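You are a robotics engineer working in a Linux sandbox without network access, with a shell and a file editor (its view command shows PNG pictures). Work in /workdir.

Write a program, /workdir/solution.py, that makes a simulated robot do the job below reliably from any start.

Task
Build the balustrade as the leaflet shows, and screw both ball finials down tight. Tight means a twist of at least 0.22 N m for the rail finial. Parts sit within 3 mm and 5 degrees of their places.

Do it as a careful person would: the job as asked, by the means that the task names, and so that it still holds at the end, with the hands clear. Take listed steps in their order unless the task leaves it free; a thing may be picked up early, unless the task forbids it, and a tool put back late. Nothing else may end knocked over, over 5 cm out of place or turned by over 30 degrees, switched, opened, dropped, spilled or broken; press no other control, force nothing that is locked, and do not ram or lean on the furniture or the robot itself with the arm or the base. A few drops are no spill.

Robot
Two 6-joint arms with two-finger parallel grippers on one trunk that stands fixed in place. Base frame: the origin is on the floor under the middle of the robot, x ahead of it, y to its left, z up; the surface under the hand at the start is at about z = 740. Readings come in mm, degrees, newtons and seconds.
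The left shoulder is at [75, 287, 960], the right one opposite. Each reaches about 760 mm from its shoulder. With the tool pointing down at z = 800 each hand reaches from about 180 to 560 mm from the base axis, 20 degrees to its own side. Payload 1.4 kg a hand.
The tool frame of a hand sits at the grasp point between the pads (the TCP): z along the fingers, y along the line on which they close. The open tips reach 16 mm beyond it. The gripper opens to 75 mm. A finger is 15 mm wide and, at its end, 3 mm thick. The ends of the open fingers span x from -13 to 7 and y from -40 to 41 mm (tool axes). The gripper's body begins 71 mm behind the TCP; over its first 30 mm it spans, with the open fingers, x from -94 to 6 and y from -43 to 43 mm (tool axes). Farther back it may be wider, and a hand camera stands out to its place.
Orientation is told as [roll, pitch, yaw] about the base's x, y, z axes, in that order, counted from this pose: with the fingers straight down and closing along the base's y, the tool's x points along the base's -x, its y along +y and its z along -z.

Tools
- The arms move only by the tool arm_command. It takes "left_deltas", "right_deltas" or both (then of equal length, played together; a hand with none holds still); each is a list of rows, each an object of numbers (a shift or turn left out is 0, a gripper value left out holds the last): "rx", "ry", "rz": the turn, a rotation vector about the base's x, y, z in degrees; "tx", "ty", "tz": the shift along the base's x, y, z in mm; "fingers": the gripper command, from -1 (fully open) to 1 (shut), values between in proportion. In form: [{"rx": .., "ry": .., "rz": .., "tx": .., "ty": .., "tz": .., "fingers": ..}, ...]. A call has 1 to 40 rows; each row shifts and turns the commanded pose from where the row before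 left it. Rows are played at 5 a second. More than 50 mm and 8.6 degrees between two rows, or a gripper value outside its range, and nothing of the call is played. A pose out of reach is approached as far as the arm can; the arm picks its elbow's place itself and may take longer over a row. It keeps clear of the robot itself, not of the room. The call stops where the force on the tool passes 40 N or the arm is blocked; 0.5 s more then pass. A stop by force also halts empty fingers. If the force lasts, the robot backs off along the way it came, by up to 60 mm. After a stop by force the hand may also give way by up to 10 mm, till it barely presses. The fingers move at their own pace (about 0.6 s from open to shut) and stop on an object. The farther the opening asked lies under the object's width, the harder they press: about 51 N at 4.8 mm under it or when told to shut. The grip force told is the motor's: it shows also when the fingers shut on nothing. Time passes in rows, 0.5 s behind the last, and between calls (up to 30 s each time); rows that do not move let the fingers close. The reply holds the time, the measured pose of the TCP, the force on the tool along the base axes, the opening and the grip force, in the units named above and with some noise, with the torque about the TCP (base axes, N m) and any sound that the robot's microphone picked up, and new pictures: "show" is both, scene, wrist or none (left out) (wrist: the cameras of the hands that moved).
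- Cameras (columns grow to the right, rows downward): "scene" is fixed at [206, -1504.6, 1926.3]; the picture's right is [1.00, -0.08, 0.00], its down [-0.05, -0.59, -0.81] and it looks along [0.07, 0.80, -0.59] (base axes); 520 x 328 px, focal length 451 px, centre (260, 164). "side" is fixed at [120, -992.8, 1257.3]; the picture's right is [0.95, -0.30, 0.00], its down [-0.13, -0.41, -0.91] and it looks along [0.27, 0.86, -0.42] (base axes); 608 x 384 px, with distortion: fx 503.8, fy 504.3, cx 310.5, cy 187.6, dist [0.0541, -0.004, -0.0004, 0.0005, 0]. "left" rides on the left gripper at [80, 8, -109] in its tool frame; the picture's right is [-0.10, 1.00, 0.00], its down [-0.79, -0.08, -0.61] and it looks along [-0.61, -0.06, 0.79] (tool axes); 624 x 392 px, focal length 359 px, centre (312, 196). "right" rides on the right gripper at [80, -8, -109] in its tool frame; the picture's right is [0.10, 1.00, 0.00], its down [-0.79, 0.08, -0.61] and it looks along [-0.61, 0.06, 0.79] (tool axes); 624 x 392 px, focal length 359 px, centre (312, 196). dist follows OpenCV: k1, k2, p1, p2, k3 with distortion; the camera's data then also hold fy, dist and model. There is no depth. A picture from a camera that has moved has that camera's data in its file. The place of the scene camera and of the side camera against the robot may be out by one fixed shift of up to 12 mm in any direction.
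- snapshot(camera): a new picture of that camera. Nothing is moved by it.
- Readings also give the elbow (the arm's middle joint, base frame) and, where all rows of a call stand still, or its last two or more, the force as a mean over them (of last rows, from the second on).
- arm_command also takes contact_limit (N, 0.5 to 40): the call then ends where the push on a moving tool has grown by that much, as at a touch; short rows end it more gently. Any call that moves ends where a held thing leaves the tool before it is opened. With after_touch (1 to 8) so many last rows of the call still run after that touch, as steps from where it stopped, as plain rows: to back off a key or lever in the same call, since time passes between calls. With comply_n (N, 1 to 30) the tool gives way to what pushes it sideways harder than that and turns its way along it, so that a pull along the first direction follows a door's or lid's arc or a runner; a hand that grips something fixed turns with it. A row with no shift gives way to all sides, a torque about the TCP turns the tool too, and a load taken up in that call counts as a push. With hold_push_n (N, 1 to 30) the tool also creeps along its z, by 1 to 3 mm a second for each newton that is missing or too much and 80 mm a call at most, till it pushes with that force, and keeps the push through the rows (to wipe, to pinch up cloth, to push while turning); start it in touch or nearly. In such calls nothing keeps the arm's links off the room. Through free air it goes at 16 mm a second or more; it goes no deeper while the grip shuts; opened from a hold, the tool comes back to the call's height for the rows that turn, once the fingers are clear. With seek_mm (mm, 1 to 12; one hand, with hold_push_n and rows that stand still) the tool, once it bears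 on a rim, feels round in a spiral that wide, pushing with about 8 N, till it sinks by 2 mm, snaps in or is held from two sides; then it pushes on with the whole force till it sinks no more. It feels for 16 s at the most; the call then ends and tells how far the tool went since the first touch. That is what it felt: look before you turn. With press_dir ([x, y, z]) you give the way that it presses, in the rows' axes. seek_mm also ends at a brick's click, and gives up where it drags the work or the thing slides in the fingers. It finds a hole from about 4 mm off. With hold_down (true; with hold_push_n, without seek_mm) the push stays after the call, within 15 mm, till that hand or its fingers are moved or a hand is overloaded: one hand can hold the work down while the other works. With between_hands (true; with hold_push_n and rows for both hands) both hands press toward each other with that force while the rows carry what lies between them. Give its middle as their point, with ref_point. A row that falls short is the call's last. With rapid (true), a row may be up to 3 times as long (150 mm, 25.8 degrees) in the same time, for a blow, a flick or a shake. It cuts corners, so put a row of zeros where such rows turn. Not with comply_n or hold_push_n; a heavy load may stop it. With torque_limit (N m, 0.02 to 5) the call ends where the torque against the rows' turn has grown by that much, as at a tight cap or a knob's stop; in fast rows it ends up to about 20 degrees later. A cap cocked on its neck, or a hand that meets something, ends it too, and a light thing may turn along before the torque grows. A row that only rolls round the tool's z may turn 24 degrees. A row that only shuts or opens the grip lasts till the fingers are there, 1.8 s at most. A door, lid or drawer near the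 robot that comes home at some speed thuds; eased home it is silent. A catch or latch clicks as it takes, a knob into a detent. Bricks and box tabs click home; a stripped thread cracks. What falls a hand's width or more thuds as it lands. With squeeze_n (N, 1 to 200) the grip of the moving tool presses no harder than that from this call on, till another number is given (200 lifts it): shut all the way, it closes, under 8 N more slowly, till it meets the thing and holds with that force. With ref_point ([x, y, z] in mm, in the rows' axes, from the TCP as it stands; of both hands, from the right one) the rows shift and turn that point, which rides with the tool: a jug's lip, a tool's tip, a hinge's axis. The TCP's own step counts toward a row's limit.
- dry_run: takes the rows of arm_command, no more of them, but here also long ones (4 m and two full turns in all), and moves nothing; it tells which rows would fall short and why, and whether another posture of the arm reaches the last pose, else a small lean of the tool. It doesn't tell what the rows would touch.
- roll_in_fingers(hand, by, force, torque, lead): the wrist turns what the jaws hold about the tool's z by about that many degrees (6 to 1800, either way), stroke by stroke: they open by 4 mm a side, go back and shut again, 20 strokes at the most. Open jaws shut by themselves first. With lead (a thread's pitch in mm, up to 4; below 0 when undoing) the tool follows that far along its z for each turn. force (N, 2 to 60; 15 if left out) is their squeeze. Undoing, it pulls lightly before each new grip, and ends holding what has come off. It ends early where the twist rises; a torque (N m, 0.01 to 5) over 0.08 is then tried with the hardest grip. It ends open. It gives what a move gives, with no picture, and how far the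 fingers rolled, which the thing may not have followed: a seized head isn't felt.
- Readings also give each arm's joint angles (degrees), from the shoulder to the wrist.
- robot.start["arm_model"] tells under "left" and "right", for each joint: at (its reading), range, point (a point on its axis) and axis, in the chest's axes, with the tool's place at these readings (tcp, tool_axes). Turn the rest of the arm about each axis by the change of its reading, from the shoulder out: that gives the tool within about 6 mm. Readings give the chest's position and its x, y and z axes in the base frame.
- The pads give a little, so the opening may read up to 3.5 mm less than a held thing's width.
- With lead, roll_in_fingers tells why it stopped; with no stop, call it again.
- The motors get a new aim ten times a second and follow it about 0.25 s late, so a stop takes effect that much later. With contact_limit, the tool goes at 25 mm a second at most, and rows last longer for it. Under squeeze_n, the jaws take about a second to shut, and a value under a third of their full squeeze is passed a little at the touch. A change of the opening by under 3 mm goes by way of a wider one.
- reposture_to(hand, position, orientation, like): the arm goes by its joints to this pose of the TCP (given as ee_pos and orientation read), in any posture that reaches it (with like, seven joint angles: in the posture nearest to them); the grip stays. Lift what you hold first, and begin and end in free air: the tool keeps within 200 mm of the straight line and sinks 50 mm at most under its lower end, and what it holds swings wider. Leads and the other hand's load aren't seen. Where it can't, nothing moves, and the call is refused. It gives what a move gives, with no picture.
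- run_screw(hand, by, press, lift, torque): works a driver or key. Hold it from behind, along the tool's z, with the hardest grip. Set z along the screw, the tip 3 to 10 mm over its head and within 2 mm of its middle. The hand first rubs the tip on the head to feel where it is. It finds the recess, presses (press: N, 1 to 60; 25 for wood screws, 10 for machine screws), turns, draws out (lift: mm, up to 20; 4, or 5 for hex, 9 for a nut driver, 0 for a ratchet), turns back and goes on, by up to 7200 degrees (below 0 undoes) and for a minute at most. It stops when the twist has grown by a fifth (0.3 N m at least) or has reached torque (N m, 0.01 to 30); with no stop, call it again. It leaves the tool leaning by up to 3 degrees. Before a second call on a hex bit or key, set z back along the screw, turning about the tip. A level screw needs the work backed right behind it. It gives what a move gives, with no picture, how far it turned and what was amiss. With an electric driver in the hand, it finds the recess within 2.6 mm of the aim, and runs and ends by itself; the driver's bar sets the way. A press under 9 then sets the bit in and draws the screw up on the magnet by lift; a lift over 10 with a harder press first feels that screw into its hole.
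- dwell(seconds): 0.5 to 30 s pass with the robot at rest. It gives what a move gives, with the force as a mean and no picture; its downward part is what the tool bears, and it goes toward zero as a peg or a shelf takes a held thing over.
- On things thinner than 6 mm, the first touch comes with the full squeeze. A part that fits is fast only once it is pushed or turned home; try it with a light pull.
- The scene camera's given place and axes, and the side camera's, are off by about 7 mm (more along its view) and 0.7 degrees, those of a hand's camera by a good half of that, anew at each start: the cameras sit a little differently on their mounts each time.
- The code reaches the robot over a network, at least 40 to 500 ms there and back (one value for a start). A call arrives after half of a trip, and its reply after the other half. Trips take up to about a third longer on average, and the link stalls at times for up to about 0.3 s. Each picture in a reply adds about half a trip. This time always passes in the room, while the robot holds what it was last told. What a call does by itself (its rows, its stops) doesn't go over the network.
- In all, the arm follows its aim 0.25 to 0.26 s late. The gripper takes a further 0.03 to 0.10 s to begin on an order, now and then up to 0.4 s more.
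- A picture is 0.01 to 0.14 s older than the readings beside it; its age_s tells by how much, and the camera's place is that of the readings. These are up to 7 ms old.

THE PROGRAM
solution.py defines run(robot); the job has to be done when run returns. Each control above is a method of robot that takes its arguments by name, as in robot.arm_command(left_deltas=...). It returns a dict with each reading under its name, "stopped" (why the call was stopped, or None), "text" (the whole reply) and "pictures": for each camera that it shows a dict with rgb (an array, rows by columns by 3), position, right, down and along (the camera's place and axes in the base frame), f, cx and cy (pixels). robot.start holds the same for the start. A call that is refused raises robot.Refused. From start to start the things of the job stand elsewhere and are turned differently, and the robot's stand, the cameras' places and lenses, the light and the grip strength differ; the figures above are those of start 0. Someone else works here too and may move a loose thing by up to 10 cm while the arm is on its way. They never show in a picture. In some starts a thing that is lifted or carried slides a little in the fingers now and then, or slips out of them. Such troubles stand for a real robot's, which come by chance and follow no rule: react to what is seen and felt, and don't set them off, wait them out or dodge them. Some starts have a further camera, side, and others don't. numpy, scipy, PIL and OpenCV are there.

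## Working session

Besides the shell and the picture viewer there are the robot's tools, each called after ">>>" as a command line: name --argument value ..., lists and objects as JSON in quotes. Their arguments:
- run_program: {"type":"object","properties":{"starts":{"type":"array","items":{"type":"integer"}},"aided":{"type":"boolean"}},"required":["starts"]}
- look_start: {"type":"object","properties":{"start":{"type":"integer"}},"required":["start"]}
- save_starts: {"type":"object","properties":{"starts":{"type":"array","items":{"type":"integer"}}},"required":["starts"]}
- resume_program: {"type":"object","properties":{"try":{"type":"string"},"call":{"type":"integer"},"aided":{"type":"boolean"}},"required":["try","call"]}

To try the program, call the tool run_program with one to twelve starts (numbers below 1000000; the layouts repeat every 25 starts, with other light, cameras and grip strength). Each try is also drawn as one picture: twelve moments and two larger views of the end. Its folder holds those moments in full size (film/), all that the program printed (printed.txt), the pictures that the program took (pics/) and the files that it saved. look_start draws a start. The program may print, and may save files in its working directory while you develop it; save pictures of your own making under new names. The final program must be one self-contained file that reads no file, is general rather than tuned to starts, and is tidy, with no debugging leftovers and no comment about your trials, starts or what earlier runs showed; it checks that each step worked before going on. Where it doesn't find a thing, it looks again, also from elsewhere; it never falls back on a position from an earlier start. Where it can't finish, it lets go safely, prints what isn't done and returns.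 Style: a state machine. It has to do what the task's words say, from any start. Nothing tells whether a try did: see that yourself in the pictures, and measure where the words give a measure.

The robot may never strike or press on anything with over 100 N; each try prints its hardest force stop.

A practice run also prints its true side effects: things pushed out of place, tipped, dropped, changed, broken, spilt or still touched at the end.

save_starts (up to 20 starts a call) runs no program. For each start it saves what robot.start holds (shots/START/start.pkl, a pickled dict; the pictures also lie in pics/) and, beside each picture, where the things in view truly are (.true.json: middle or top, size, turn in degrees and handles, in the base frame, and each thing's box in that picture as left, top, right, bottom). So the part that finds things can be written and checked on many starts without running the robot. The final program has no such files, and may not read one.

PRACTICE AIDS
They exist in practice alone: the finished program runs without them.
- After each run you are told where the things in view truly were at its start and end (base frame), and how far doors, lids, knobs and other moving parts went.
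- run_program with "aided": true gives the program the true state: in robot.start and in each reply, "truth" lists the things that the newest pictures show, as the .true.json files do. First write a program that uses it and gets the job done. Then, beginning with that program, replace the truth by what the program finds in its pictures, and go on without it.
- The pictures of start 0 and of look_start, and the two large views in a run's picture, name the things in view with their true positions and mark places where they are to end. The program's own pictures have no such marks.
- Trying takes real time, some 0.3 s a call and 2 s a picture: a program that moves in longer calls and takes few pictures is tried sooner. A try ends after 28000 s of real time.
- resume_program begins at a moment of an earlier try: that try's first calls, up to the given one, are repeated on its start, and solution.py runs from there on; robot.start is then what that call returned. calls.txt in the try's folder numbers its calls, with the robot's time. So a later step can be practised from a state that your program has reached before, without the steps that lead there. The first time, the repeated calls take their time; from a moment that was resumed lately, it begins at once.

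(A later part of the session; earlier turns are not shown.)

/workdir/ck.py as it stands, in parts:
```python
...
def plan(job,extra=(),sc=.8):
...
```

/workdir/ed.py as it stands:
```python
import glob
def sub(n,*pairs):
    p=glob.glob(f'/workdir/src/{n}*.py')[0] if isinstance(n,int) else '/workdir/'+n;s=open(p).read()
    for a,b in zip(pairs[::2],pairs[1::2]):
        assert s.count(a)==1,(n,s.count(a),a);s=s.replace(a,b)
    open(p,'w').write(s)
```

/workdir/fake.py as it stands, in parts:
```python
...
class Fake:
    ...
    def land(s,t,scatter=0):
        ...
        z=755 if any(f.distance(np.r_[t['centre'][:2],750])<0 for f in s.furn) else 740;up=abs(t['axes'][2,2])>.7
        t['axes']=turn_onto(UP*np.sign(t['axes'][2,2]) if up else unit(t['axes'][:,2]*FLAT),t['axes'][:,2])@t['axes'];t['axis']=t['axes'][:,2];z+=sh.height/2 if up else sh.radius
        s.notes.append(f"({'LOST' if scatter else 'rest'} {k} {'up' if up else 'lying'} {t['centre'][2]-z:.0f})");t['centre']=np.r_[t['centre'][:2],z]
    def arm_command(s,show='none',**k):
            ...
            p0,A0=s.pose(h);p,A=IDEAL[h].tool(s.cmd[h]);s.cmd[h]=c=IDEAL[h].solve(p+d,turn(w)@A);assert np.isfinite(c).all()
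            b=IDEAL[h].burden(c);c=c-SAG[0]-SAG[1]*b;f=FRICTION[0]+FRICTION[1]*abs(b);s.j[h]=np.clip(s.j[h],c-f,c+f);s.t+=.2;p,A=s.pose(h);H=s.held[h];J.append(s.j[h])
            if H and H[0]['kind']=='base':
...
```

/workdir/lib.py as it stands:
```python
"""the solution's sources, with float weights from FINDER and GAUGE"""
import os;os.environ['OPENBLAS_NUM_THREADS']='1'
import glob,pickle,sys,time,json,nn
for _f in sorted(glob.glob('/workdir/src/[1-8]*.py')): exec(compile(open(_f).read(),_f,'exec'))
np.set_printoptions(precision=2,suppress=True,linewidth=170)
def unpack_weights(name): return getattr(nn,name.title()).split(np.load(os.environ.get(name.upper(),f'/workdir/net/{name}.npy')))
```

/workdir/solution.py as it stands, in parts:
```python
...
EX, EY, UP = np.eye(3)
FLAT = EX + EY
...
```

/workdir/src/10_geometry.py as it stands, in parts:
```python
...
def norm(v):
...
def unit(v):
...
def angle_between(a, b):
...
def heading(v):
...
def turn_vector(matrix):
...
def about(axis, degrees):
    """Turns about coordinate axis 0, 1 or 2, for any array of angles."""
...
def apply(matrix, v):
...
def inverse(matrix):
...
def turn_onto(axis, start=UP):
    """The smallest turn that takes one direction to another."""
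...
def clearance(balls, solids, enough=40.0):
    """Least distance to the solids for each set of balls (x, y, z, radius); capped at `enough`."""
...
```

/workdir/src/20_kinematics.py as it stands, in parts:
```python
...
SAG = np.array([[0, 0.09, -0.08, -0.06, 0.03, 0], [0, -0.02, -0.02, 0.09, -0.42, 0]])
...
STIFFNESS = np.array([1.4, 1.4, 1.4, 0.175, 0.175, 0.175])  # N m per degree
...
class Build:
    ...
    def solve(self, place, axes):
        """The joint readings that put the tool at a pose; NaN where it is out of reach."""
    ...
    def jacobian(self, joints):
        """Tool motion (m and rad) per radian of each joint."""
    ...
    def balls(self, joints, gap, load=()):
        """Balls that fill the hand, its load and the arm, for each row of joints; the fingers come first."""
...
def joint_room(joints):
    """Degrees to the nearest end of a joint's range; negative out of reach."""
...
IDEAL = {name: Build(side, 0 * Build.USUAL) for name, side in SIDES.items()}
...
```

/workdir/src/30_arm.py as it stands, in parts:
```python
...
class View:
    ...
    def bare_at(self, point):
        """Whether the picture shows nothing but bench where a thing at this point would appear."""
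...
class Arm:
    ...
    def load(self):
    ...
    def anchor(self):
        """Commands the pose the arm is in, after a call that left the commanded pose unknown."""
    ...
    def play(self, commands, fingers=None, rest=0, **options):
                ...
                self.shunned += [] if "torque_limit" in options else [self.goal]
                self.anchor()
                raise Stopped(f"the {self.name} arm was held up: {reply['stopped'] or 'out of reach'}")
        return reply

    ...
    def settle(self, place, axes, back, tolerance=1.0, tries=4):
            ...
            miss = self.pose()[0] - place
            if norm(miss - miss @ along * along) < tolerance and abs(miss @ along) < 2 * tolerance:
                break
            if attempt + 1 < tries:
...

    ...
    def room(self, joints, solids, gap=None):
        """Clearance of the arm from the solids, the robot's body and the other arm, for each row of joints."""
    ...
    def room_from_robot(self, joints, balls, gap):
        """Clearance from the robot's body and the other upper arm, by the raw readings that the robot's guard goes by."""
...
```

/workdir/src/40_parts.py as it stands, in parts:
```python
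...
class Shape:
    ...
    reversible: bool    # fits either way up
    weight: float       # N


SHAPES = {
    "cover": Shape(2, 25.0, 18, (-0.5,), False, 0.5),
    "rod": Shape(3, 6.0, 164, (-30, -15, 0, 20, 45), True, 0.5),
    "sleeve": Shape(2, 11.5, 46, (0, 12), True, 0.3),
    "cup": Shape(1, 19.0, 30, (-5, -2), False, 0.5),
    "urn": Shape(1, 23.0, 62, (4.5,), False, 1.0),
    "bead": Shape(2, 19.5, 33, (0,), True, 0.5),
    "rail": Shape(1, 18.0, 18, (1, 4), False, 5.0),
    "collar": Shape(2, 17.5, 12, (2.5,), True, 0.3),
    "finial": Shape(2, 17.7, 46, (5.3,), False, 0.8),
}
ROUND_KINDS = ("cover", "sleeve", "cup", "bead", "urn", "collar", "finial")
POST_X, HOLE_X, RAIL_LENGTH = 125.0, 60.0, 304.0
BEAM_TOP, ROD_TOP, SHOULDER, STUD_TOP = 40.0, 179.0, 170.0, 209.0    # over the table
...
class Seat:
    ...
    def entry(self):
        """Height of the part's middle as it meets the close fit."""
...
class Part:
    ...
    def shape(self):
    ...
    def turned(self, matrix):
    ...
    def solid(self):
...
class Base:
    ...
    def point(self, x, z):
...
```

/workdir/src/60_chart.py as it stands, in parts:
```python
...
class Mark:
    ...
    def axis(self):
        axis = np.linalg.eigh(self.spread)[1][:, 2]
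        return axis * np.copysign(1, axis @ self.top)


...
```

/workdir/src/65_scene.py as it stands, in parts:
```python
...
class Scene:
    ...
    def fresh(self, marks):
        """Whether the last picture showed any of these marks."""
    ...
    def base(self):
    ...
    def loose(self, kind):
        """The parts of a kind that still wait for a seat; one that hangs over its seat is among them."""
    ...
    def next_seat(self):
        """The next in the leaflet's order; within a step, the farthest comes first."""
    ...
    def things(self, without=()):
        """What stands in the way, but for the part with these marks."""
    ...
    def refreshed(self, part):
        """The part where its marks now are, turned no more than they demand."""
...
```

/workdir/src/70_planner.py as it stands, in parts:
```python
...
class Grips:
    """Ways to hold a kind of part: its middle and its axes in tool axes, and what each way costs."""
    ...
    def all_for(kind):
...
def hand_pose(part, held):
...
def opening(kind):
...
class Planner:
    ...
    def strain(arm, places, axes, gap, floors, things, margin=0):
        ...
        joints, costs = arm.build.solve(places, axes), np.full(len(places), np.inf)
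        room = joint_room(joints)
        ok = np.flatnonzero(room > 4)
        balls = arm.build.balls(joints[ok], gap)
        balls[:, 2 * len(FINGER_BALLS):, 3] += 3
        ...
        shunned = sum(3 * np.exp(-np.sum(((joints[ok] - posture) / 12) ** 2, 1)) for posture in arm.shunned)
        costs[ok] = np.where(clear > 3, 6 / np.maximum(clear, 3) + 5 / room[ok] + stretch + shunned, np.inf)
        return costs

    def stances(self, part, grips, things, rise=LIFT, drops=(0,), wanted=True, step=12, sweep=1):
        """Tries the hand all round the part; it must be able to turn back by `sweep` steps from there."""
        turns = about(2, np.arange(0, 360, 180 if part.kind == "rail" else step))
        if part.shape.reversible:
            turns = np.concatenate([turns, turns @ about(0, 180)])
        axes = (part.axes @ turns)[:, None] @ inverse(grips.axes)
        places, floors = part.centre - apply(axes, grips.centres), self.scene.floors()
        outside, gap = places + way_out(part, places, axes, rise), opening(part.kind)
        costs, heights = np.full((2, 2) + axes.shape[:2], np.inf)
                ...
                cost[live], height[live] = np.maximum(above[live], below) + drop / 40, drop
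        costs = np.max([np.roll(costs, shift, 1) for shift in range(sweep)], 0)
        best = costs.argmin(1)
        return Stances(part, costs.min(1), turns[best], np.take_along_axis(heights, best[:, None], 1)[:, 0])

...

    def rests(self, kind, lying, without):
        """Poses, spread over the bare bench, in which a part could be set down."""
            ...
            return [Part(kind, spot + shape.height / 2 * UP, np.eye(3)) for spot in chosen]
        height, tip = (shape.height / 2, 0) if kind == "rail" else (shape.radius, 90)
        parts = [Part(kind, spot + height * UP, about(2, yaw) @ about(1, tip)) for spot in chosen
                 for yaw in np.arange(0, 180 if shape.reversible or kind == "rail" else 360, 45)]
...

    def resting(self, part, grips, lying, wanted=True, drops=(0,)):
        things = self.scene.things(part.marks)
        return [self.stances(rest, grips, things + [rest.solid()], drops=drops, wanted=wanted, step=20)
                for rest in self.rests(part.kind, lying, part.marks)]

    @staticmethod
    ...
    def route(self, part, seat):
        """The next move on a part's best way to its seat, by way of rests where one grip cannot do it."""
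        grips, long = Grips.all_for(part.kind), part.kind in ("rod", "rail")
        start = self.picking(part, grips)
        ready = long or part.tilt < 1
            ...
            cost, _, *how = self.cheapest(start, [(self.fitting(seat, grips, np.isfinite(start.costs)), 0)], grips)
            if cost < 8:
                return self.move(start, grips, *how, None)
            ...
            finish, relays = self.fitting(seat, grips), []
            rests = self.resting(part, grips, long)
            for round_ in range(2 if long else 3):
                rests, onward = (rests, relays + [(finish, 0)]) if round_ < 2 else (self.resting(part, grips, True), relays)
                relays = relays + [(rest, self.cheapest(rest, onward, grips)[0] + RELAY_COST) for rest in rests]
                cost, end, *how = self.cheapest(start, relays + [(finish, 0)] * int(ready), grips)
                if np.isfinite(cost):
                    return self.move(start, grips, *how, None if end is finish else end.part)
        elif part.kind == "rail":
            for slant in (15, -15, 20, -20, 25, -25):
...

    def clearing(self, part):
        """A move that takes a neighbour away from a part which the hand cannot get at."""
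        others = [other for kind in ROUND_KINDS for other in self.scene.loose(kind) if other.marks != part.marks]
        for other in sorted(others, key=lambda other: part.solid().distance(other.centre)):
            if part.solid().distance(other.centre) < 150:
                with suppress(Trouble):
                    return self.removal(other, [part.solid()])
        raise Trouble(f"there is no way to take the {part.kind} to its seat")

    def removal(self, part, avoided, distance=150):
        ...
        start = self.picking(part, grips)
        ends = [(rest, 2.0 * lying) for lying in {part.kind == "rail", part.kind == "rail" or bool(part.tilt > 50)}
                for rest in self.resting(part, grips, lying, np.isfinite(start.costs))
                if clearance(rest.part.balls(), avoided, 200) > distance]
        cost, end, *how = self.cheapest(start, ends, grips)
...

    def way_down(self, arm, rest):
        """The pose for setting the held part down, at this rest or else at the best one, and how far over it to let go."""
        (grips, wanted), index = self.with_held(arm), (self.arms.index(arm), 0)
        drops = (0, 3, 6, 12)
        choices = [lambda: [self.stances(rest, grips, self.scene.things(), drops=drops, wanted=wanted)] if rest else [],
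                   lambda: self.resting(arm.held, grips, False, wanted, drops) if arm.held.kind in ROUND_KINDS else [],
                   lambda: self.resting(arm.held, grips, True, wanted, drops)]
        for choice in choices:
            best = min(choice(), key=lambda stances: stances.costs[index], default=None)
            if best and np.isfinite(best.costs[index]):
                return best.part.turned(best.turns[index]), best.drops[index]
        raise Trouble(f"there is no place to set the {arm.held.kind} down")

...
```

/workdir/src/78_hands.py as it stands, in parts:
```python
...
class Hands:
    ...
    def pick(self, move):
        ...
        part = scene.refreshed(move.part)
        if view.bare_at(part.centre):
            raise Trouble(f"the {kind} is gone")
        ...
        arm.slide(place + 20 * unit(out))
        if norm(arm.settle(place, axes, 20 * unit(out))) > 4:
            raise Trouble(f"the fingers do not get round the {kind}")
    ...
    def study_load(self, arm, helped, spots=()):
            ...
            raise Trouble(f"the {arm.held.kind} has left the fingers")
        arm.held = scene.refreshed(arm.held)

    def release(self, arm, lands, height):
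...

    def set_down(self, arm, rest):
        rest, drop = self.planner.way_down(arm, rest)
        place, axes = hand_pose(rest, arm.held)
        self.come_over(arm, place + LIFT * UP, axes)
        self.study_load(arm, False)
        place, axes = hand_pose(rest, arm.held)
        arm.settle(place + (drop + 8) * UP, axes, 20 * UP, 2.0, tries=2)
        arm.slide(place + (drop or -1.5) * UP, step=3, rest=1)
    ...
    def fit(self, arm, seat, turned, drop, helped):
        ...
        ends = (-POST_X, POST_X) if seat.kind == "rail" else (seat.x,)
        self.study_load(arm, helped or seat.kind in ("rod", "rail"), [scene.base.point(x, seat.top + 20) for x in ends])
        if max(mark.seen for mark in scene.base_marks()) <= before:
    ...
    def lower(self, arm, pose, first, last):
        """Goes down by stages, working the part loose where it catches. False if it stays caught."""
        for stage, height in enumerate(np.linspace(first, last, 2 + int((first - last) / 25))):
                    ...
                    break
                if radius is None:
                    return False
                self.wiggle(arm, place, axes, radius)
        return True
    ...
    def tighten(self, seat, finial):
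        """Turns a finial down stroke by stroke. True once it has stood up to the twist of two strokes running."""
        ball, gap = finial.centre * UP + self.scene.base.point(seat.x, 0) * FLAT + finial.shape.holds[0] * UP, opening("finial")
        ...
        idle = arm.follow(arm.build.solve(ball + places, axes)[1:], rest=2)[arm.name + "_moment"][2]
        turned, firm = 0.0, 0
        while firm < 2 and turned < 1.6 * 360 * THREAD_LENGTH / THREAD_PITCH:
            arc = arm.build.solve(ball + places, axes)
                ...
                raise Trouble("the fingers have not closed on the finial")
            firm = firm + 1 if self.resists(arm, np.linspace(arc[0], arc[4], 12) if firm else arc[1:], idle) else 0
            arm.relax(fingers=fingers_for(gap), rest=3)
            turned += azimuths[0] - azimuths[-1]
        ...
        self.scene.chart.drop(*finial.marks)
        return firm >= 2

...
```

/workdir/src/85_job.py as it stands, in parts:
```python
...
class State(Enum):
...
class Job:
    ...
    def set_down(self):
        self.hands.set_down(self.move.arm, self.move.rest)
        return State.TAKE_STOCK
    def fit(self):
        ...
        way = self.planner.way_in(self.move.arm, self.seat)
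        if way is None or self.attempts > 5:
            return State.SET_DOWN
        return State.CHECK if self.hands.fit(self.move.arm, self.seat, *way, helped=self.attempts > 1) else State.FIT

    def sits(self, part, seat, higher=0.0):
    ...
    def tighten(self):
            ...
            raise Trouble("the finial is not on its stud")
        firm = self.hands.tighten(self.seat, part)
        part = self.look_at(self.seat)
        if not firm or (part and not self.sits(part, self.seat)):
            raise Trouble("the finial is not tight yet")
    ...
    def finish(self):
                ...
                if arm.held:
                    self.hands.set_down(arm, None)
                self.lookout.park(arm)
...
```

```bash
cd /workdir && (BOOST="{'014_':1,'015_':1,'016_':2,'017_':3}" PROCS=1 nohup python3 train.py Gauge net/g5.npy 40 0.003 net/g4.npy > net/g5.log 2>&1 &) ; cat > e7.py <<'EOF'
from ed import sub
sub(30,'''                self.anchor()
                raise Stopped''','''                self.anchor()
                self.other.anchor()
                raise Stopped''',
'''            if norm(miss - miss @ along * along) < tolerance and abs(miss @ along) < 2 * tolerance:
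''','''            if max(norm(miss - miss @ along * along), abs(miss @ along) / 2) < tolerance * max(1, 0.5 + attempt / 2):
''')
sub(40,'''    weight: float       # N
''','''    weight: float       # N
    lying: tuple        # its tilt and the height of its middle when it is laid down; a cover falls upright from there
''',
'''(-0.5,), False, 0.5)''','''(-0.5,), False, 0.5, (60, 26.5))''',
'''20, 45), True, 0.5)''','''20, 45), True, 0.5, (90, 6))''',
'''(0, 12), True, 0.3)''','''(0, 12), True, 0.3, (90, 11.5))''',
'''(-5, -2), False, 0.5)''','''(-5, -2), False, 0.5, (107, 18))''',
'''(4.5,), False, 1.0)''','''(4.5,), False, 1.0, (83, 21.5))''',
'''(0,), True, 0.5)''','''(0,), True, 0.5, (90, 19.5))''',
'''(1, 4), False, 5.0)''','''(1, 4), False, 5.0, (0, 9))''',
'''(2.5,), True, 0.3)''','''(2.5,), True, 0.3, (90, 17.5))''',
'''(5.3,), False, 0.8)''','''(5.3,), False, 0.8, (79, 17))''',
'''ROUND_KINDS = ("cover", "sleeve", "cup", "bead", "urn", "collar", "finial")
''','''ROUND_KINDS, LONG_KINDS = ("cover", "sleeve", "cup", "bead", "urn", "collar", "finial"), ("rod", "rail")
''')
sub(60,'''        return axis * np.copysign(1, axis @ self.top)
''','''        sense = axis @ self.top / (np.trace(self.spread) + 1e-9)
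        if self.kind in ROUND_KINDS and not self.carrier and abs(axis[2]) < 0.4:    # a lying part slopes one way only
            sense += np.clip(12 * axis[2] * np.cos(np.radians(SHAPES[self.kind].lying[0])), -0.8, 0.8)
        return axis * np.copysign(1, sense)
''')
sub(70,'''        room = joint_room(joints)
        ok = np.flatnonzero(room > 4)
''','''        room, least = joint_room(joints), 0.3 if arm.held else 2     # a grip that has been taken has to do
        ok = np.flatnonzero(room > 2 + least)
''',
'''np.where(clear > 3, 6 / np.maximum(clear, 3) + 5 / room[ok] + stretch + shunned, np.inf)''',
'''np.where(clear > 1 + least, 5 / np.maximum(clear - 1, least) + 4 / (room[ok] - 2) + stretch + shunned, np.inf)''',
'''        height, tip = (shape.height / 2, 0) if kind == "rail" else (shape.radius, 90)
''','''        tip, height = shape.lying
''',
'''part.kind in ("rod", "rail")
        start''','''part.kind in LONG_KINDS
        start''',
'''            if cost < 8:''','''            if cost < 6:''',
'''        others = [other for kind in ROUND_KINDS for other in self.scene.loose(kind) if other.marks != part.marks]
        for other in sorted(others, key=lambda other: part.solid().distance(other.centre)):
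            if part.solid().distance(other.centre) < 150:
                with suppress(Trouble):
                    return self.removal(other, [part.solid()])
''','''        grips, ranked = Grips.all_for(part.kind), []
        for other in (other for kind in SHAPES for other in self.scene.loose(kind) if other.marks != part.marks):
            distance = clearance(other.balls(), [part.solid()], 200)
            if distance < 130:
                freed = self.stances(part, grips, self.scene.things(part.marks + other.marks) + [part.solid()])
                ranked.append((min(freed.costs.min(), 9) + distance / 50 + 2 * (other.kind in LONG_KINDS), other))
        for _, other in sorted(ranked, key=lambda entry: entry[0]):
            with suppress(Trouble):
                return self.removal(other, [part.solid()], 100)
''',
'''{part.kind == "rail", part.kind == "rail" or bool(part.tilt > 50)}''','''{part.kind in LONG_KINDS, part.kind in LONG_KINDS or bool(part.tilt > 50)}''',
'''    def way_down(self, arm, rest):
        """The pose for setting the held part down, at this rest or else at the best one, and how far over it to let go."""
        (grips, wanted), index = self.with_held(arm), (self.arms.index(arm), 0)
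        drops = (0, 3, 6, 12)
        choices = [lambda: [self.stances(rest, grips, self.scene.things(), drops=drops, wanted=wanted)] if rest else [],
                   lambda: self.resting(arm.held, grips, False, wanted, drops) if arm.held.kind in ROUND_KINDS else [],
                   lambda: self.resting(arm.held, grips, True, wanted, drops)]
        for choice in choices:
''','''    def way_down(self, move):
        """The pose for setting the held part down, and how far over it to let go: as planned, elsewhere, or where it was."""
        arm, drops = move.arm, (0, 3, 6, 12)
        (grips, wanted), index = self.with_held(arm), (self.arms.index(arm), 0)

        def at(pose):
            return [self.stances(pose, grips, self.scene.things(), drops=drops, wanted=wanted)] if pose else []

        choices = [lambda: at(move.rest),
                   lambda: self.resting(arm.held, grips, False, wanted, drops) if arm.held.kind in ROUND_KINDS else [],
                   lambda: self.resting(arm.held, grips, True, wanted, drops),
                   lambda: at(move.part)]
        for choice in choices:
''')
sub(78,'''        if view.bare_at(part.centre):''','''        if not scene.fresh(part.marks) and view.bare_at(part.centre):''',
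'''20 * unit(out))) > 4:''','''20 * unit(out), 1.2)) > 5:''',
'''        arm.held = scene.refreshed(arm.held)
''','''        held = arm.held = scene.refreshed(arm.held)
        if held.kind in ROUND_KINDS:
            axis = unit(marks[0].axis() * [1, 0, 1])
            axis *= np.sign(axis @ held.axes[:, 2]) if held.shape.reversible else 1
            if angle_between(axis, held.axes[:, 2]) > 18:
                held.axes = np.c_[np.cross(EY, axis), EY, axis]
''',
'''    def set_down(self, arm, rest):
        rest, drop = self.planner.way_down(arm, rest)
        place, axes = hand_pose(rest, arm.held)
        self.come_over(arm, place + LIFT * UP, axes)
        self.study_load(arm, False)
        place, axes = hand_pose(rest, arm.held)
''','''    def set_down(self, move):
        arm = move.arm
        for _ in range(3):
            rest, drop = self.planner.way_down(move)
            place, planned = hand_pose(rest, arm.held)
            self.come_over(arm, place + LIFT * UP, planned)
            self.study_load(arm, False)
            place, axes = hand_pose(rest, arm.held)
            if norm(turn_vector(axes @ planned.T)) < 6:
                break
''',
'''seat.kind in ("rod", "rail"), [''','''seat.kind in LONG_KINDS, [''',
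'''        """Goes down by stages, working the part loose where it catches. False if it stays caught."""''',
'''        """Goes down by stages, working the part loose where it catches. False if it does not even enter."""''',
'''                if radius is None:
                    return False
''','''                if radius is None:
                    return stage > 0
''',
'''        """Turns a finial down stroke by stroke. True once it has stood up to the twist of two strokes running."""''',
'''        """Turns a finial down stroke by stroke until it stops. True once it has then stood up to a slow, firm twist."""''',
'''        turned, firm = 0.0, 0
        while firm < 2 and turned''','''        turned, seated, tight = 0.0, False, False
        while not tight and turned''',
'''            firm = firm + 1 if self.resists(arm, np.linspace(arc[0], arc[4], 12) if firm else arc[1:], idle) else 0
''','''            if seated:
                twist = arm.follow(np.linspace(arc[0], arc[3], 10), rest=2)[arm.name + "_moment"][2] - idle
                seated, tight = False, twist > TIGHT_ENOUGH
            else:
                seated = self.resists(arm, arc[1:], idle)
''',
'''        return firm >= 2''','''        return tight''')
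sub(85,'''self.hands.set_down(self.move.arm, self.move.rest)''','''self.hands.set_down(self.move)''',
'''self.hands.set_down(arm, None)''','''self.hands.set_down(self.move)''',
'''        if way is None or self.attempts > 5:
            return State.SET_DOWN
''','''        if way is None or self.attempts > 5:
            self.move.arm.shunned.append(self.move.arm.build.solve(*hand_pose(self.move.part, self.move.grip)))
            return State.SET_DOWN
''',
'''        firm = self.hands.tighten(self.seat, part)''','''        tight = self.hands.tighten(self.seat, part)''',
'''if not firm or''','''if not tight or''')
sub('fake.py','''        t['axes']=turn_onto(UP*np.sign(t['axes'][2,2]) if up else unit(t['axes'][:,2]*FLAT),t['axes'][:,2])@t['axes'];t['axis']=t['axes'][:,2];z+=sh.height/2 if up else sh.radius''',
'''        up=up or k=='cover';a=np.radians(sh.lying[0])
        t['axes']=turn_onto(UP*np.sign(t['axes'][2,2]) if up else unit(t['axes'][:,2]*FLAT)*np.sin(a)+np.cos(a)*UP,t['axes'][:,2])@t['axes'];t['axis']=t['axes'][:,2];z+=sh.height/2 if up else sh.lying[1]''')
EOF
python3 e7.py; time python3 fake.py 5 13 15 14 2>&1 | tail -20
```

```text
5 seated 5 t 437 pics 44 cpu 21 base [0. 0.] R55 cover:2.1/13 L50 cover:1.9/57 L70 rod:2.7/-6 R65 rod:2.3/-4 L65 rod:2.2/-5 [there is no way to take the cup to its seat.] [there is no way to take the cup to its seat.] [there is no way to take the cup to its seat.]
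13 seated 16 t 1679 pics 108 cpu 34 base [0. 0.] L55 L-15 (rest cover up 0) L55 cover:2.0/12 L50 rod:1.9/-5 L60 rod:1.6/-4 R70 rod:2.0/-4 L45 cup:0.8/58 R60 sleeve:3.1/-4 L55 sleeve:2.4/-4 R105 (rest urn lying -1) L-45 (rest urn up 0) L60 R20 bead:0.7/45 L-30 (rest rail up 3) L45 bead:1.9/13 R20 R-5 L55 R50 finial:1.7/5 L55 finial:2.5/5
15 seated 11 t 873 pics 80 cpu 26 base [0. 0.] L-20 cover:0.9/44 L55 cover:2.1/11 L50 rod:2.5/-4 R60 rod:2.2/-3 L55 rod:2.2/-4 L-30 L-45 R55 sleeve:2.1/-4 R55 urn:1.6/-3 R25 R0 R-15 (rest collar up -1) R0 (rest collar up -1) [there is no way to take the rail to its seat.] [there is no way to take the rail to its seat.] [there is no way to take the rail to its seat.]
14 seated 10 t 825 pics 77 cpu 15 base [0. 0.] L55 (rest cover up -1) L55 cover:1.8/12 L-15 cover:0.1/45 L45 L45 L-50 L-35 L-35 L-50 R60 (rest urn up 1) L-45 (rest bead up 1) L-40 L60 [there is no way to take the bead to its seat.] [there is no way to take the bead to its seat.] [there is no way to take the bead to its seat.]
real	1m58.547s
user	1m57.162s
sys	0m1.106s
```

```bash
cd /workdir && cat > e7.py <<'EOF'
from ed import sub
sub(40,'''    lying: tuple        # its tilt and the height of its middle when it is laid down; a cover falls upright from there
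''','''    lying: tuple        # its tilt and the height of its middle when it is laid down; a cover falls upright from there
    leeway: float       # tilt from which it rights itself when it is let go
''',
'(60, 26.5))','(60, 26.5), 25)','(90, 6))','(90, 6), 0)','(90, 11.5))','(90, 11.5), 10)','(107, 18))','(107, 18), 30)','(83, 21.5))','(83, 21.5), 10)',
'(90, 19.5))','(90, 19.5), 12)','(0, 9))','(0, 9), 0)','(90, 17.5))','(90, 17.5), 30)','(79, 17))','(79, 17), 10)')
sub(70,'''wanted=True, step=12, sweep=1):
        """Tries the hand all round the part; it must be able to turn back by `sweep` steps from there."""
        turns = about(2, np.arange(0, 360, 180 if part.kind == "rail" else step))
''','''wanted=True, step=12, sweep=1, tips=(0,)):
        """Tries the hand all round the part, tipped by each of `tips`; it must be able to turn back by `sweep` steps."""
        turns = (about(2, np.arange(0, 360, 180 if part.kind == "rail" else step))[:, None] @ about(1, tips)).reshape(-1, 3, 3)
''',
'''        places, floors = part.centre - apply(axes, grips.centres), self.scene.floors()
''','''        upright = np.minimum(np.abs(np.r_[turns[:, :, 2] @ part.axes[2], part.axes[2, 2]]), 1)
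        depths = part.shape.height / 2 * upright + part.shape.radius * np.sqrt(1 - upright ** 2)
        raised = np.maximum(depths[:-1] - depths[-1], 0)
        places, floors = part.centre + raised[:, None, None] * UP - apply(axes, grips.centres), self.scene.floors()
''',
'''        costs = np.max([np.roll(costs, shift, 1) for shift in range(sweep)], 0)
''','''        costs = np.max([np.roll(costs, shift, 1) for shift in range(sweep)], 0) + 3 * norm(turns[:, None, :2, 2])
        heights += raised[:, None]
''',
'''    def resting(self, part, grips, lying, wanted=True, drops=(0,)):
        things = self.scene.things(part.marks)
        return [self.stances(rest, grips, things + [rest.solid()], drops=drops, wanted=wanted, step=20)
                for rest in self.rests(part.kind, lying, part.marks)]
''','''    def resting(self, rests, grips, without=(), tipped=False, **options):
        """The stances at each of these rests; a part that is set down `tipped` falls into place by itself."""
        things, stances = self.scene.things(without), []
        for rest in rests:
            leeway = tipped * (min(rest.shape.leeway, 15) if rest.tilt > 50 else rest.shape.leeway)
            stances.append(self.stances(rest, grips, things + [rest.solid()], step=20,
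                                        tips=np.unique(leeway * np.linspace(-1, 1, 3 + 2 * (leeway > 20))), **options))
        return stances
''',
'''            rests = self.resting(part, grips, long)
            for round_ in range(2 if long else 3):
                rests, onward = (rests, relays + [(finish, 0)]) if round_ < 2 else (self.resting(part, grips, True), relays)
                relays = relays + [(rest, self.cheapest(rest, onward, grips)[0] + RELAY_COST) for rest in rests]
                cost, end, *how = self.cheapest(start, relays + [(finish, 0)] * int(ready), grips)
                if np.isfinite(cost):
                    return self.move(start, grips, *how, None if end is finish else end.part)
''','''            for lying in {long, True}:
                rests = self.rests(part.kind, lying, part.marks)
                takes = self.resting(rests, grips, part.marks)
                puts = takes if ready else self.resting(rests, grips, part.marks, tipped=True)
                for _ in range(2):
                    onward = relays + [(finish, 0)] * (long or not lying)
                    relays = relays + [(put, self.cheapest(take, onward, grips)[0] + RELAY_COST) for take, put in zip(takes, puts)]
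                    cost, end, *how = self.cheapest(start, relays + [(finish, 0)] * int(ready), grips)
                    if np.isfinite(cost):
                        return self.move(start, grips, *how, None if end is finish else end.part)
''',
'''                for rest in self.resting(part, grips, lying, np.isfinite(start.costs))
''','''                for rest in self.resting(self.rests(part.kind, lying, part.marks), grips, part.marks, wanted=np.isfinite(start.costs))
''',
'''        arm, drops = move.arm, (0, 3, 6, 12)
        (grips, wanted), index = self.with_held(arm), (self.arms.index(arm), 0)

        def at(pose):
            return [self.stances(pose, grips, self.scene.things(), drops=drops, wanted=wanted)] if pose else []

        choices = [lambda: at(move.rest),
                   lambda: self.resting(arm.held, grips, False, wanted, drops) if arm.held.kind in ROUND_KINDS else [],
                   lambda: self.resting(arm.held, grips, True, wanted, drops),
                   lambda: at(move.part)]
        for choice in choices:
            best = min(choice(), key=lambda stances: stances.costs[index], default=None)
''','''        arm, kind = move.arm, move.part.kind
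        (grips, wanted), index = self.with_held(arm), (self.arms.index(arm), 0)
        for rests in ([move.rest] if move.rest else [], self.rests(kind, kind in LONG_KINDS), self.rests(kind, True), [move.part]):
            best = min(self.resting(rests, grips, tipped=True, wanted=wanted, drops=(0, 3, 6, 12)),
                       key=lambda stances: stances.costs[index], default=None)
''',
'''to set the {arm.held.kind} down''','''to set the {kind} down''',
'''    def rests(self, kind, lying, without):''','''    def rests(self, kind, lying, without=()):''')
EOF
python3 e7.py; sed -i 's/for lying in {long, True}:/for lying in sorted({long, True}):/' src/70*; DUMP=1 python3 fake.py 15 2>&1 | tail -3; cp /tmp/job.pkl /tmp/j15.pkl;  DUMP=1 python3 fake.py 14 2>&1 | tail -3; cp /tmp/job.pkl /tmp/j14.pkl; python3 fake.py 5 2>&1 | tail
```

```text
15 seated 11 t 912 pics 88 cpu 32 base [0. 0.] L-20 cover:0.9/44 L55 cover:2.1/11 L50 rod:2.5/-4 R60 rod:2.2/-3 L55 rod:2.2/-4 L-30 L-45 R55 sleeve:2.1/-4 R55 urn:1.6/-3 R25 R0 R-15 (rest collar up -1) R0 (rest collar up -1) [there is no way to take the rail to its seat.] [there is no way to take the rail to its seat.] [there is no way to take the rail to its seat.]
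14 seated 10 t 825 pics 75 cpu 17 base [0. 0.] L55 (rest cover up -0) L55 cover:2.0/12 L-15 cover:0.5/45 L45 rod:2.0/-3 L45 L-50 L-30 L-35 L-50 R60 (rest urn up 1) L-45 (rest bead up 1) L-40 L60 [there is no way to take the bead to its seat.] [there is no way to take the bead to its seat.] [there is no way to take the bead to its seat.]
5 seated 11 t 886 pics 77 cpu 30 base [0. 0.] R55 cover:2.1/13 L50 cover:1.9/57 L70 rod:2.7/-6 R65 rod:2.3/-4 L65 rod:2.2/-5 L65 (rest cup up 5) R25 cup:0.7/59 R50 sleeve:3.0/-4 R55 sleeve:2.6/-5 R140 (rest urn lying 1) L50 (rest urn up -0) R60 R20 bead:1.6/14 R35 bead:1.0/30 R-25 [something is in the right arm's way.] [something is in the right arm's way.] [something is in the right arm's way.]
```

```bash
cd /workdir && python3 - <<'EOF'
from ed import sub
sub('fake.py','c=c-SAG[0]-SAG[1]*b;',"c=c-SAG[0]-SAG[1]*b-(IDEAL[h].jacobian(c)[2]*SHAPES[s.held[h][0]['kind']].weight/STIFFNESS if s.held[h] and s.held[h][0]['kind']=='rail' else 0);")
EOF
cat > t.py <<'EOF'
import fake,__main__;from fake import *
from ck import plan
import builtins
for k,v in list(vars(fake).items()): setattr(__main__,k,v)
F,job=pickle.load(open('/tmp/j15.pkl','rb'));S=job.scene;P=job.planner;part=S.loose('rail')[0];g=Grips.all_for('rail');print(part.centre,heading(part.axes[:,0]));im=[plan(job,sc=.6)]
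lean=np.degrees(np.arctan2(-g.axes[:,0,2],-g.axes[:,2,2])).round()
for sl in(0,10,-10,15,-15,20,-20,25,-25,30,-30):
    p=part.turned(about(0,sl));c=P.picking(p,g).costs;d=P.stances(p,g,[]).costs;print(sl,c.min(1),d.min(1))
print([(r.centre.round(),) for r in P.rests('rail',True,part.marks)])
F,job=pickle.load(open('/tmp/j14.pkl','rb'));S=job.scene;P=job.planner;part=S.loose('bead')[0];g=Grips.all_for('bead');print(part.centre,part.tilt);im+=[plan(job,sc=.6)]
print(P.picking(part,g).costs.min(1),P.fitting(S.next_seat(),g).costs.min(1),P.stances(part,g,[]).costs.min(1),S.base.point(S.next_seat().x,0))
cv2.imwrite('v/t.png',np.vstack(im))
EOF
python3 t.py
```

```text
[205.89 -96.11 771.48] 85.84527707341532
0 [inf inf] [inf inf]
10 [inf inf] [inf inf]
-10 [inf inf] [inf inf]
15 [inf inf] [inf inf]
-15 [inf inf] [inf inf]
20 [inf inf] [inf inf]
-20 [inf inf] [inf inf]
25 [inf inf] [inf inf]
-25 [inf inf] [inf inf]
30 [inf inf] [inf inf]
-30 [inf inf] [inf inf]
[(array([280., 160., 764.]),), (array([ 280., -100.,  749.]),), (array([340., 280., 764.]),), (array([560., 140., 749.]),), (array([280., 400., 749.]),)]
[703.89 -72.99 756.39] 0.0
[inf inf] [1.14  inf] [inf inf] [369.21 349.48 740.  ]
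```

View /workdir/v/t.png

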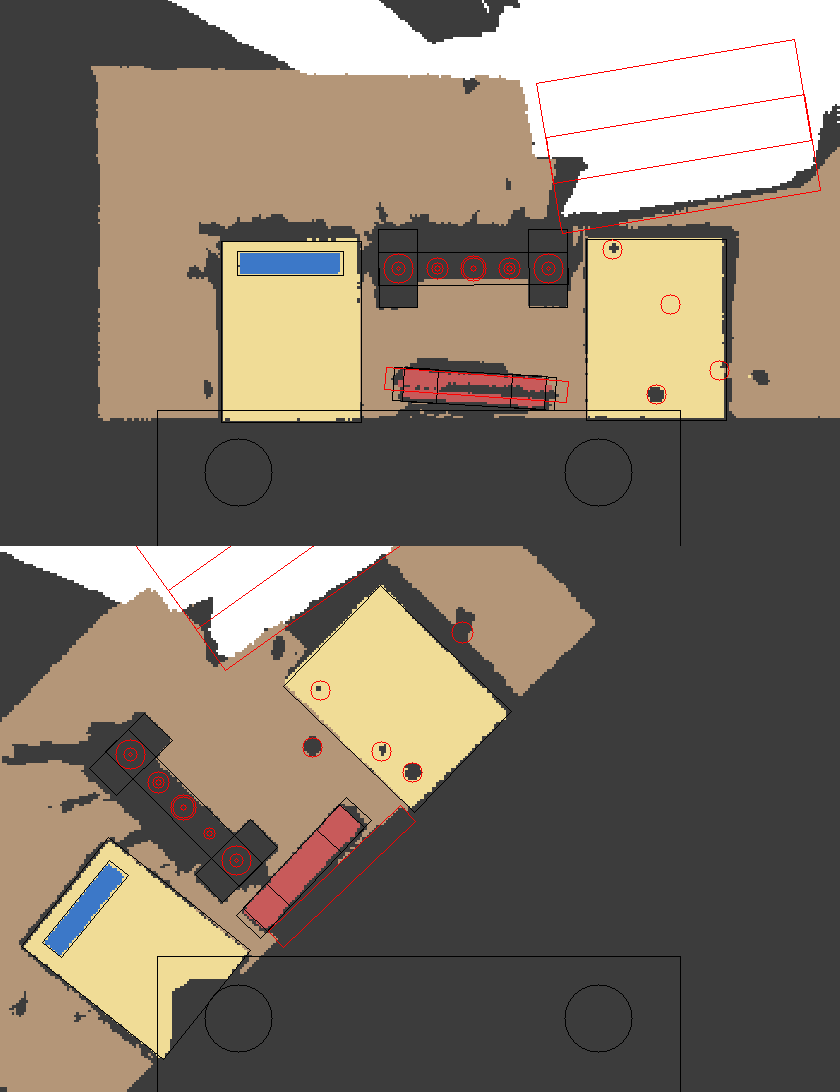

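```bash
cd /workdir && cat > t.py <<'EOF'
import fake,__main__;from fake import *
for k,v in list(vars(fake).items()): setattr(__main__,k,v)
def diag(job,part,top=4):
    S=job.scene;g=Grips.all_for(part.kind);turns=about(2,np.arange(0,360,180 if part.kind=='rail' else 10));lean=np.degrees(np.arctan2(-g.axes[:,0,2],-g.axes[:,2,2])).round()
    axes=((part.axes@turns)[:,None]@inverse(g.axes));pl=part.centre-apply(axes,g.centres);idx=np.indices(axes.shape[:2]).reshape(2,-1);axes=axes.reshape(-1,3,3);pl=pl.reshape(-1,3);out=[]
    for arm in job.arms:
        j=arm.build.solve(pl,axes);r=joint_room(j);ok=np.flatnonzero((r>0)&(axes[:,2,2]<-.25));
        if not len(ok): continue
        b=arm.build.balls(j[ok],opening(part.kind));C=np.c_[r[ok]-4,clearance(b,S.floors())+1.8-3,clearance(b,S.things(part.marks))-3,arm.room_from_robot(j[ok],b,opening(part.kind))-3]
        for i in np.argsort(-C.min(1))[:top]: out.append((C[i].min(),arm.name,lean[idx[1][ok[i]]],g.centres[idx[1][ok[i]]].round(),C[i].round(1),j[ok[i]].round()))
    for o in sorted(out,key=lambda o:-o[0])[:top]: print('  ',*o[1:])
if __name__=='__main__':
  F,job=pickle.load(open('/tmp/j15.pkl','rb'));part=job.scene.loose('rail')[0]
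  for sl in(0,10,-10,20,-20,30,-30): print(sl);diag(job,part.turned(about(0,sl)),2)
  F,job=pickle.load(open('/tmp/j14.pkl','rb'));part=job.scene.loose('bead')[0];diag(job,part)
  for az in(0,45,90,135):
    for sl in(20,-20): print(az,sl);diag(job,part.turned(about(2,az)@about(0,sl)),1)
EOF
cp t.py diag.py; python3 t.py
```

```text
(no output)
```

```bash
cd /workdir && sed -i "s/^for k,v in list(vars(fake).items()): setattr(__main__,k,v)/for k,v in list(vars(fake).items()):\n    if k[:2]!='__': setattr(__main__,k,v)/" diag.py && python3 diag.py
```

```text
0
   left 25.0 [ 5.  0. 15.] [ 61.   16.1  37.  -31.5] [-69.  32.  20. -79. -13. -23.]
   left 30.0 [ 5.  0. 14.] [ 55.1  16.   37.  -31.9] [-68.  29.  26. -87. -16. -23.]
10
   right 10.0 [ 4.  0. 15.] [ 38.5  12.4  37.  -18.4] [ 55.  16.  43. -66.  11.  33.]
   right 5.0 [ 3.  0. 15.] [ 43.   12.6  37.  -18.4] [ 56.  20.  38. -60.   9.  32.]
-10
   right -55.0 [-3.  0.  2.] [ -0.  -22.2  37.  -30.7] [ 72.  69. -13.  -6. -21.   3.]
   right -55.0 [-0.  0.  7.] [ -1.5 -19.4  37.  -32. ] [ 72.  70. -15.  -4. -21.   3.]
20
   right 5.0 [ 3.  0. 15.] [46.9  7.9 37.  -5.9] [ 51.  26.  32. -53.  17.  38.]
   right 10.0 [ 4.  0. 15.] [45.   7.8 37.  -5.9] [ 49.  23.  36. -58.  19.  38.]
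-20
   right -55.0 [-3.  0.  2.] [  0.2 -23.4  37.  -31.2] [ 73.  69. -12.  -6. -25.  -6.]
   right -55.0 [ 2.  0. 12.] [ -2.7 -21.9  37.  -31.2] [ 74.  71. -17.  -3. -25.  -6.]
30
   right 25.0 [ 5.  0. 15.] [40.   2.8 15.9 -1.2] [ 39.  23.  41. -63.  36.  44.]
   right 20.0 [ 4.  0. 15.] [44.1  2.9 14.4 -1.2] [ 41.  25.  37. -58.  32.  44.]
-30
   right -55.0 [-3.  0.  2.] [ -0.8 -27.1  37.  -36.8] [ 75.  70. -12.  -5. -30. -16.]
   right -55.0 [-0.  0.  7.] [ -2.3 -26.1  37.  -37. ] [ 75.  71. -15.  -4. -30. -16.]
   right 55.0 [ 3.  0. 11.] [ 0.7  1.1 37.  57. ] [ 15.  81. -53. -77.  22.  14.]
   right 55.0 [0. 0. 6.] [-1.8 -3.5 37.  57. ] [ 15.  83. -56. -77.  21.  14.]
   right 60.0 [ 3.  0. 11.] [  0.1 -12.6  37.   57. ] [ 12.  83. -54. -80.  33.  20.]
   right 60.0 [ 3.  0. 11.] [ 12.5 -12.6  37.   57. ] [ 14.  77. -41. -91.  23.  13.]
0 20
   right 50.0 [ 3.  0. 11.] [-1.6  0.1 37.  57. ] [ 19.  81. -56. -72.  -8. -35.]
0 -20
   right 70.0 [ 3.  0. 11.] [ 5.5  3.4 37.  57. ] [ 15.  79. -48. -80.  23.  31.]
45 20
   right 60.0 [ 3.  0. 11.] [-1.6 -2.8 37.  57. ] [ 16.  82. -56. -75.  10. -15.]
45 -20
   right 55.0 [ 3.  0. 11.] [ 7.6  0.2 37.  57. ] [ 16.  78. -46. -80.  20.  39.]
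90 20
   right 70.0 [ 3.  0. 11.] [-0.6 -4.4 37.  57. ] [ 17.  81. -55. -75.   7.  -5.]
90 -20
   right 35.0 [ 3.  0. 11.] [ 3.3  2.9 37.  57. ] [ 19.  79. -51. -77.   9.  21.]
135 20
   right 75.0 [ 3.  0. 11.] [ 8.4 -2.1 37.  57. ] [ 16.  78. -46. -84.  15.  13.]
135 -20
   right 35.0 [ 3.  0. 11.] [ 0.8 -1.1 37.  57. ] [ 15.  81. -53. -78.  20.   9.]
```

```bash
cd /workdir && tail -5 net/g5.log && ls -la net | tail -20 && wc -l src/* && ps aux | grep -c train.py
```

```text
60452 items 249888 weights
3 min step 1813 ce 0.2659 hit 0.9270 off 0.0826 scale 0.0602 axis 0.2114
5 min step 3796 ce 0.2619 hit 0.9281 off 0.0833 scale 0.0608 axis 0.2131
-rw-r--r--  1 agent agent     964 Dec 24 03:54 f3.log
-rw-r--r--  1 agent agent  967616 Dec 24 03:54 f3.npy
lrwxrwxrwx  1 agent agent       6 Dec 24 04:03 finder.npy -> f3.npy
-rw-r--r--  1 agent agent       5 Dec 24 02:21 finder.q
-rw-r--r--  1 agent agent  999680 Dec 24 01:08 g1.npy
-rw-r--r--  1 agent agent    1140 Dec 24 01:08 g1.txt
-rw-r--r--  1 agent agent    1149 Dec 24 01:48 g2.log
-rw-r--r--  1 agent agent  999680 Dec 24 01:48 g2.npy
-rw-r--r--  1 agent agent    1153 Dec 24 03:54 g3.log
-rw-r--r--  1 agent agent  999680 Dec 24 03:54 g3.npy
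-rw-r--r--  1 agent agent    1145 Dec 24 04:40 g4.log
-rw-r--r--  1 agent agent  999680 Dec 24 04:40 g4.npy
-rw-r--r--  1 agent agent     173 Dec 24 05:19 g5.log
-rw-r--r--  1 agent agent  999680 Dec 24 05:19 g5.npy
lrwxrwxrwx  1 agent agent       6 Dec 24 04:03 gauge.npy -> g3.npy
-rw-r--r--  1 agent agent       5 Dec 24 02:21 gauge.q
-rw-r--r--  1 agent agent 1397056 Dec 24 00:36 r1.npy
-rw-r--r--  1 agent agent    1874 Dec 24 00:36 r1.txt
-rw-r--r--  1 agent agent 1397056 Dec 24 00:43 x1.npy
-rw-r--r--  1 agent agent 1397056 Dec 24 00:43 x2.npy
   132 src/10_geometry.py
   149 src/20_kinematics.py
   254 src/30_arm.py
   140 src/40_parts.py
   184 src/50_eye.py
   288 src/60_chart.py
   100 src/62_floor.py
   193 src/65_scene.py
   268 src/70_planner.py
   113 src/72_towing.py
    91 src/75_lookout.py
   230 src/78_hands.py
   202 src/85_job.py
  2344 total
3
```

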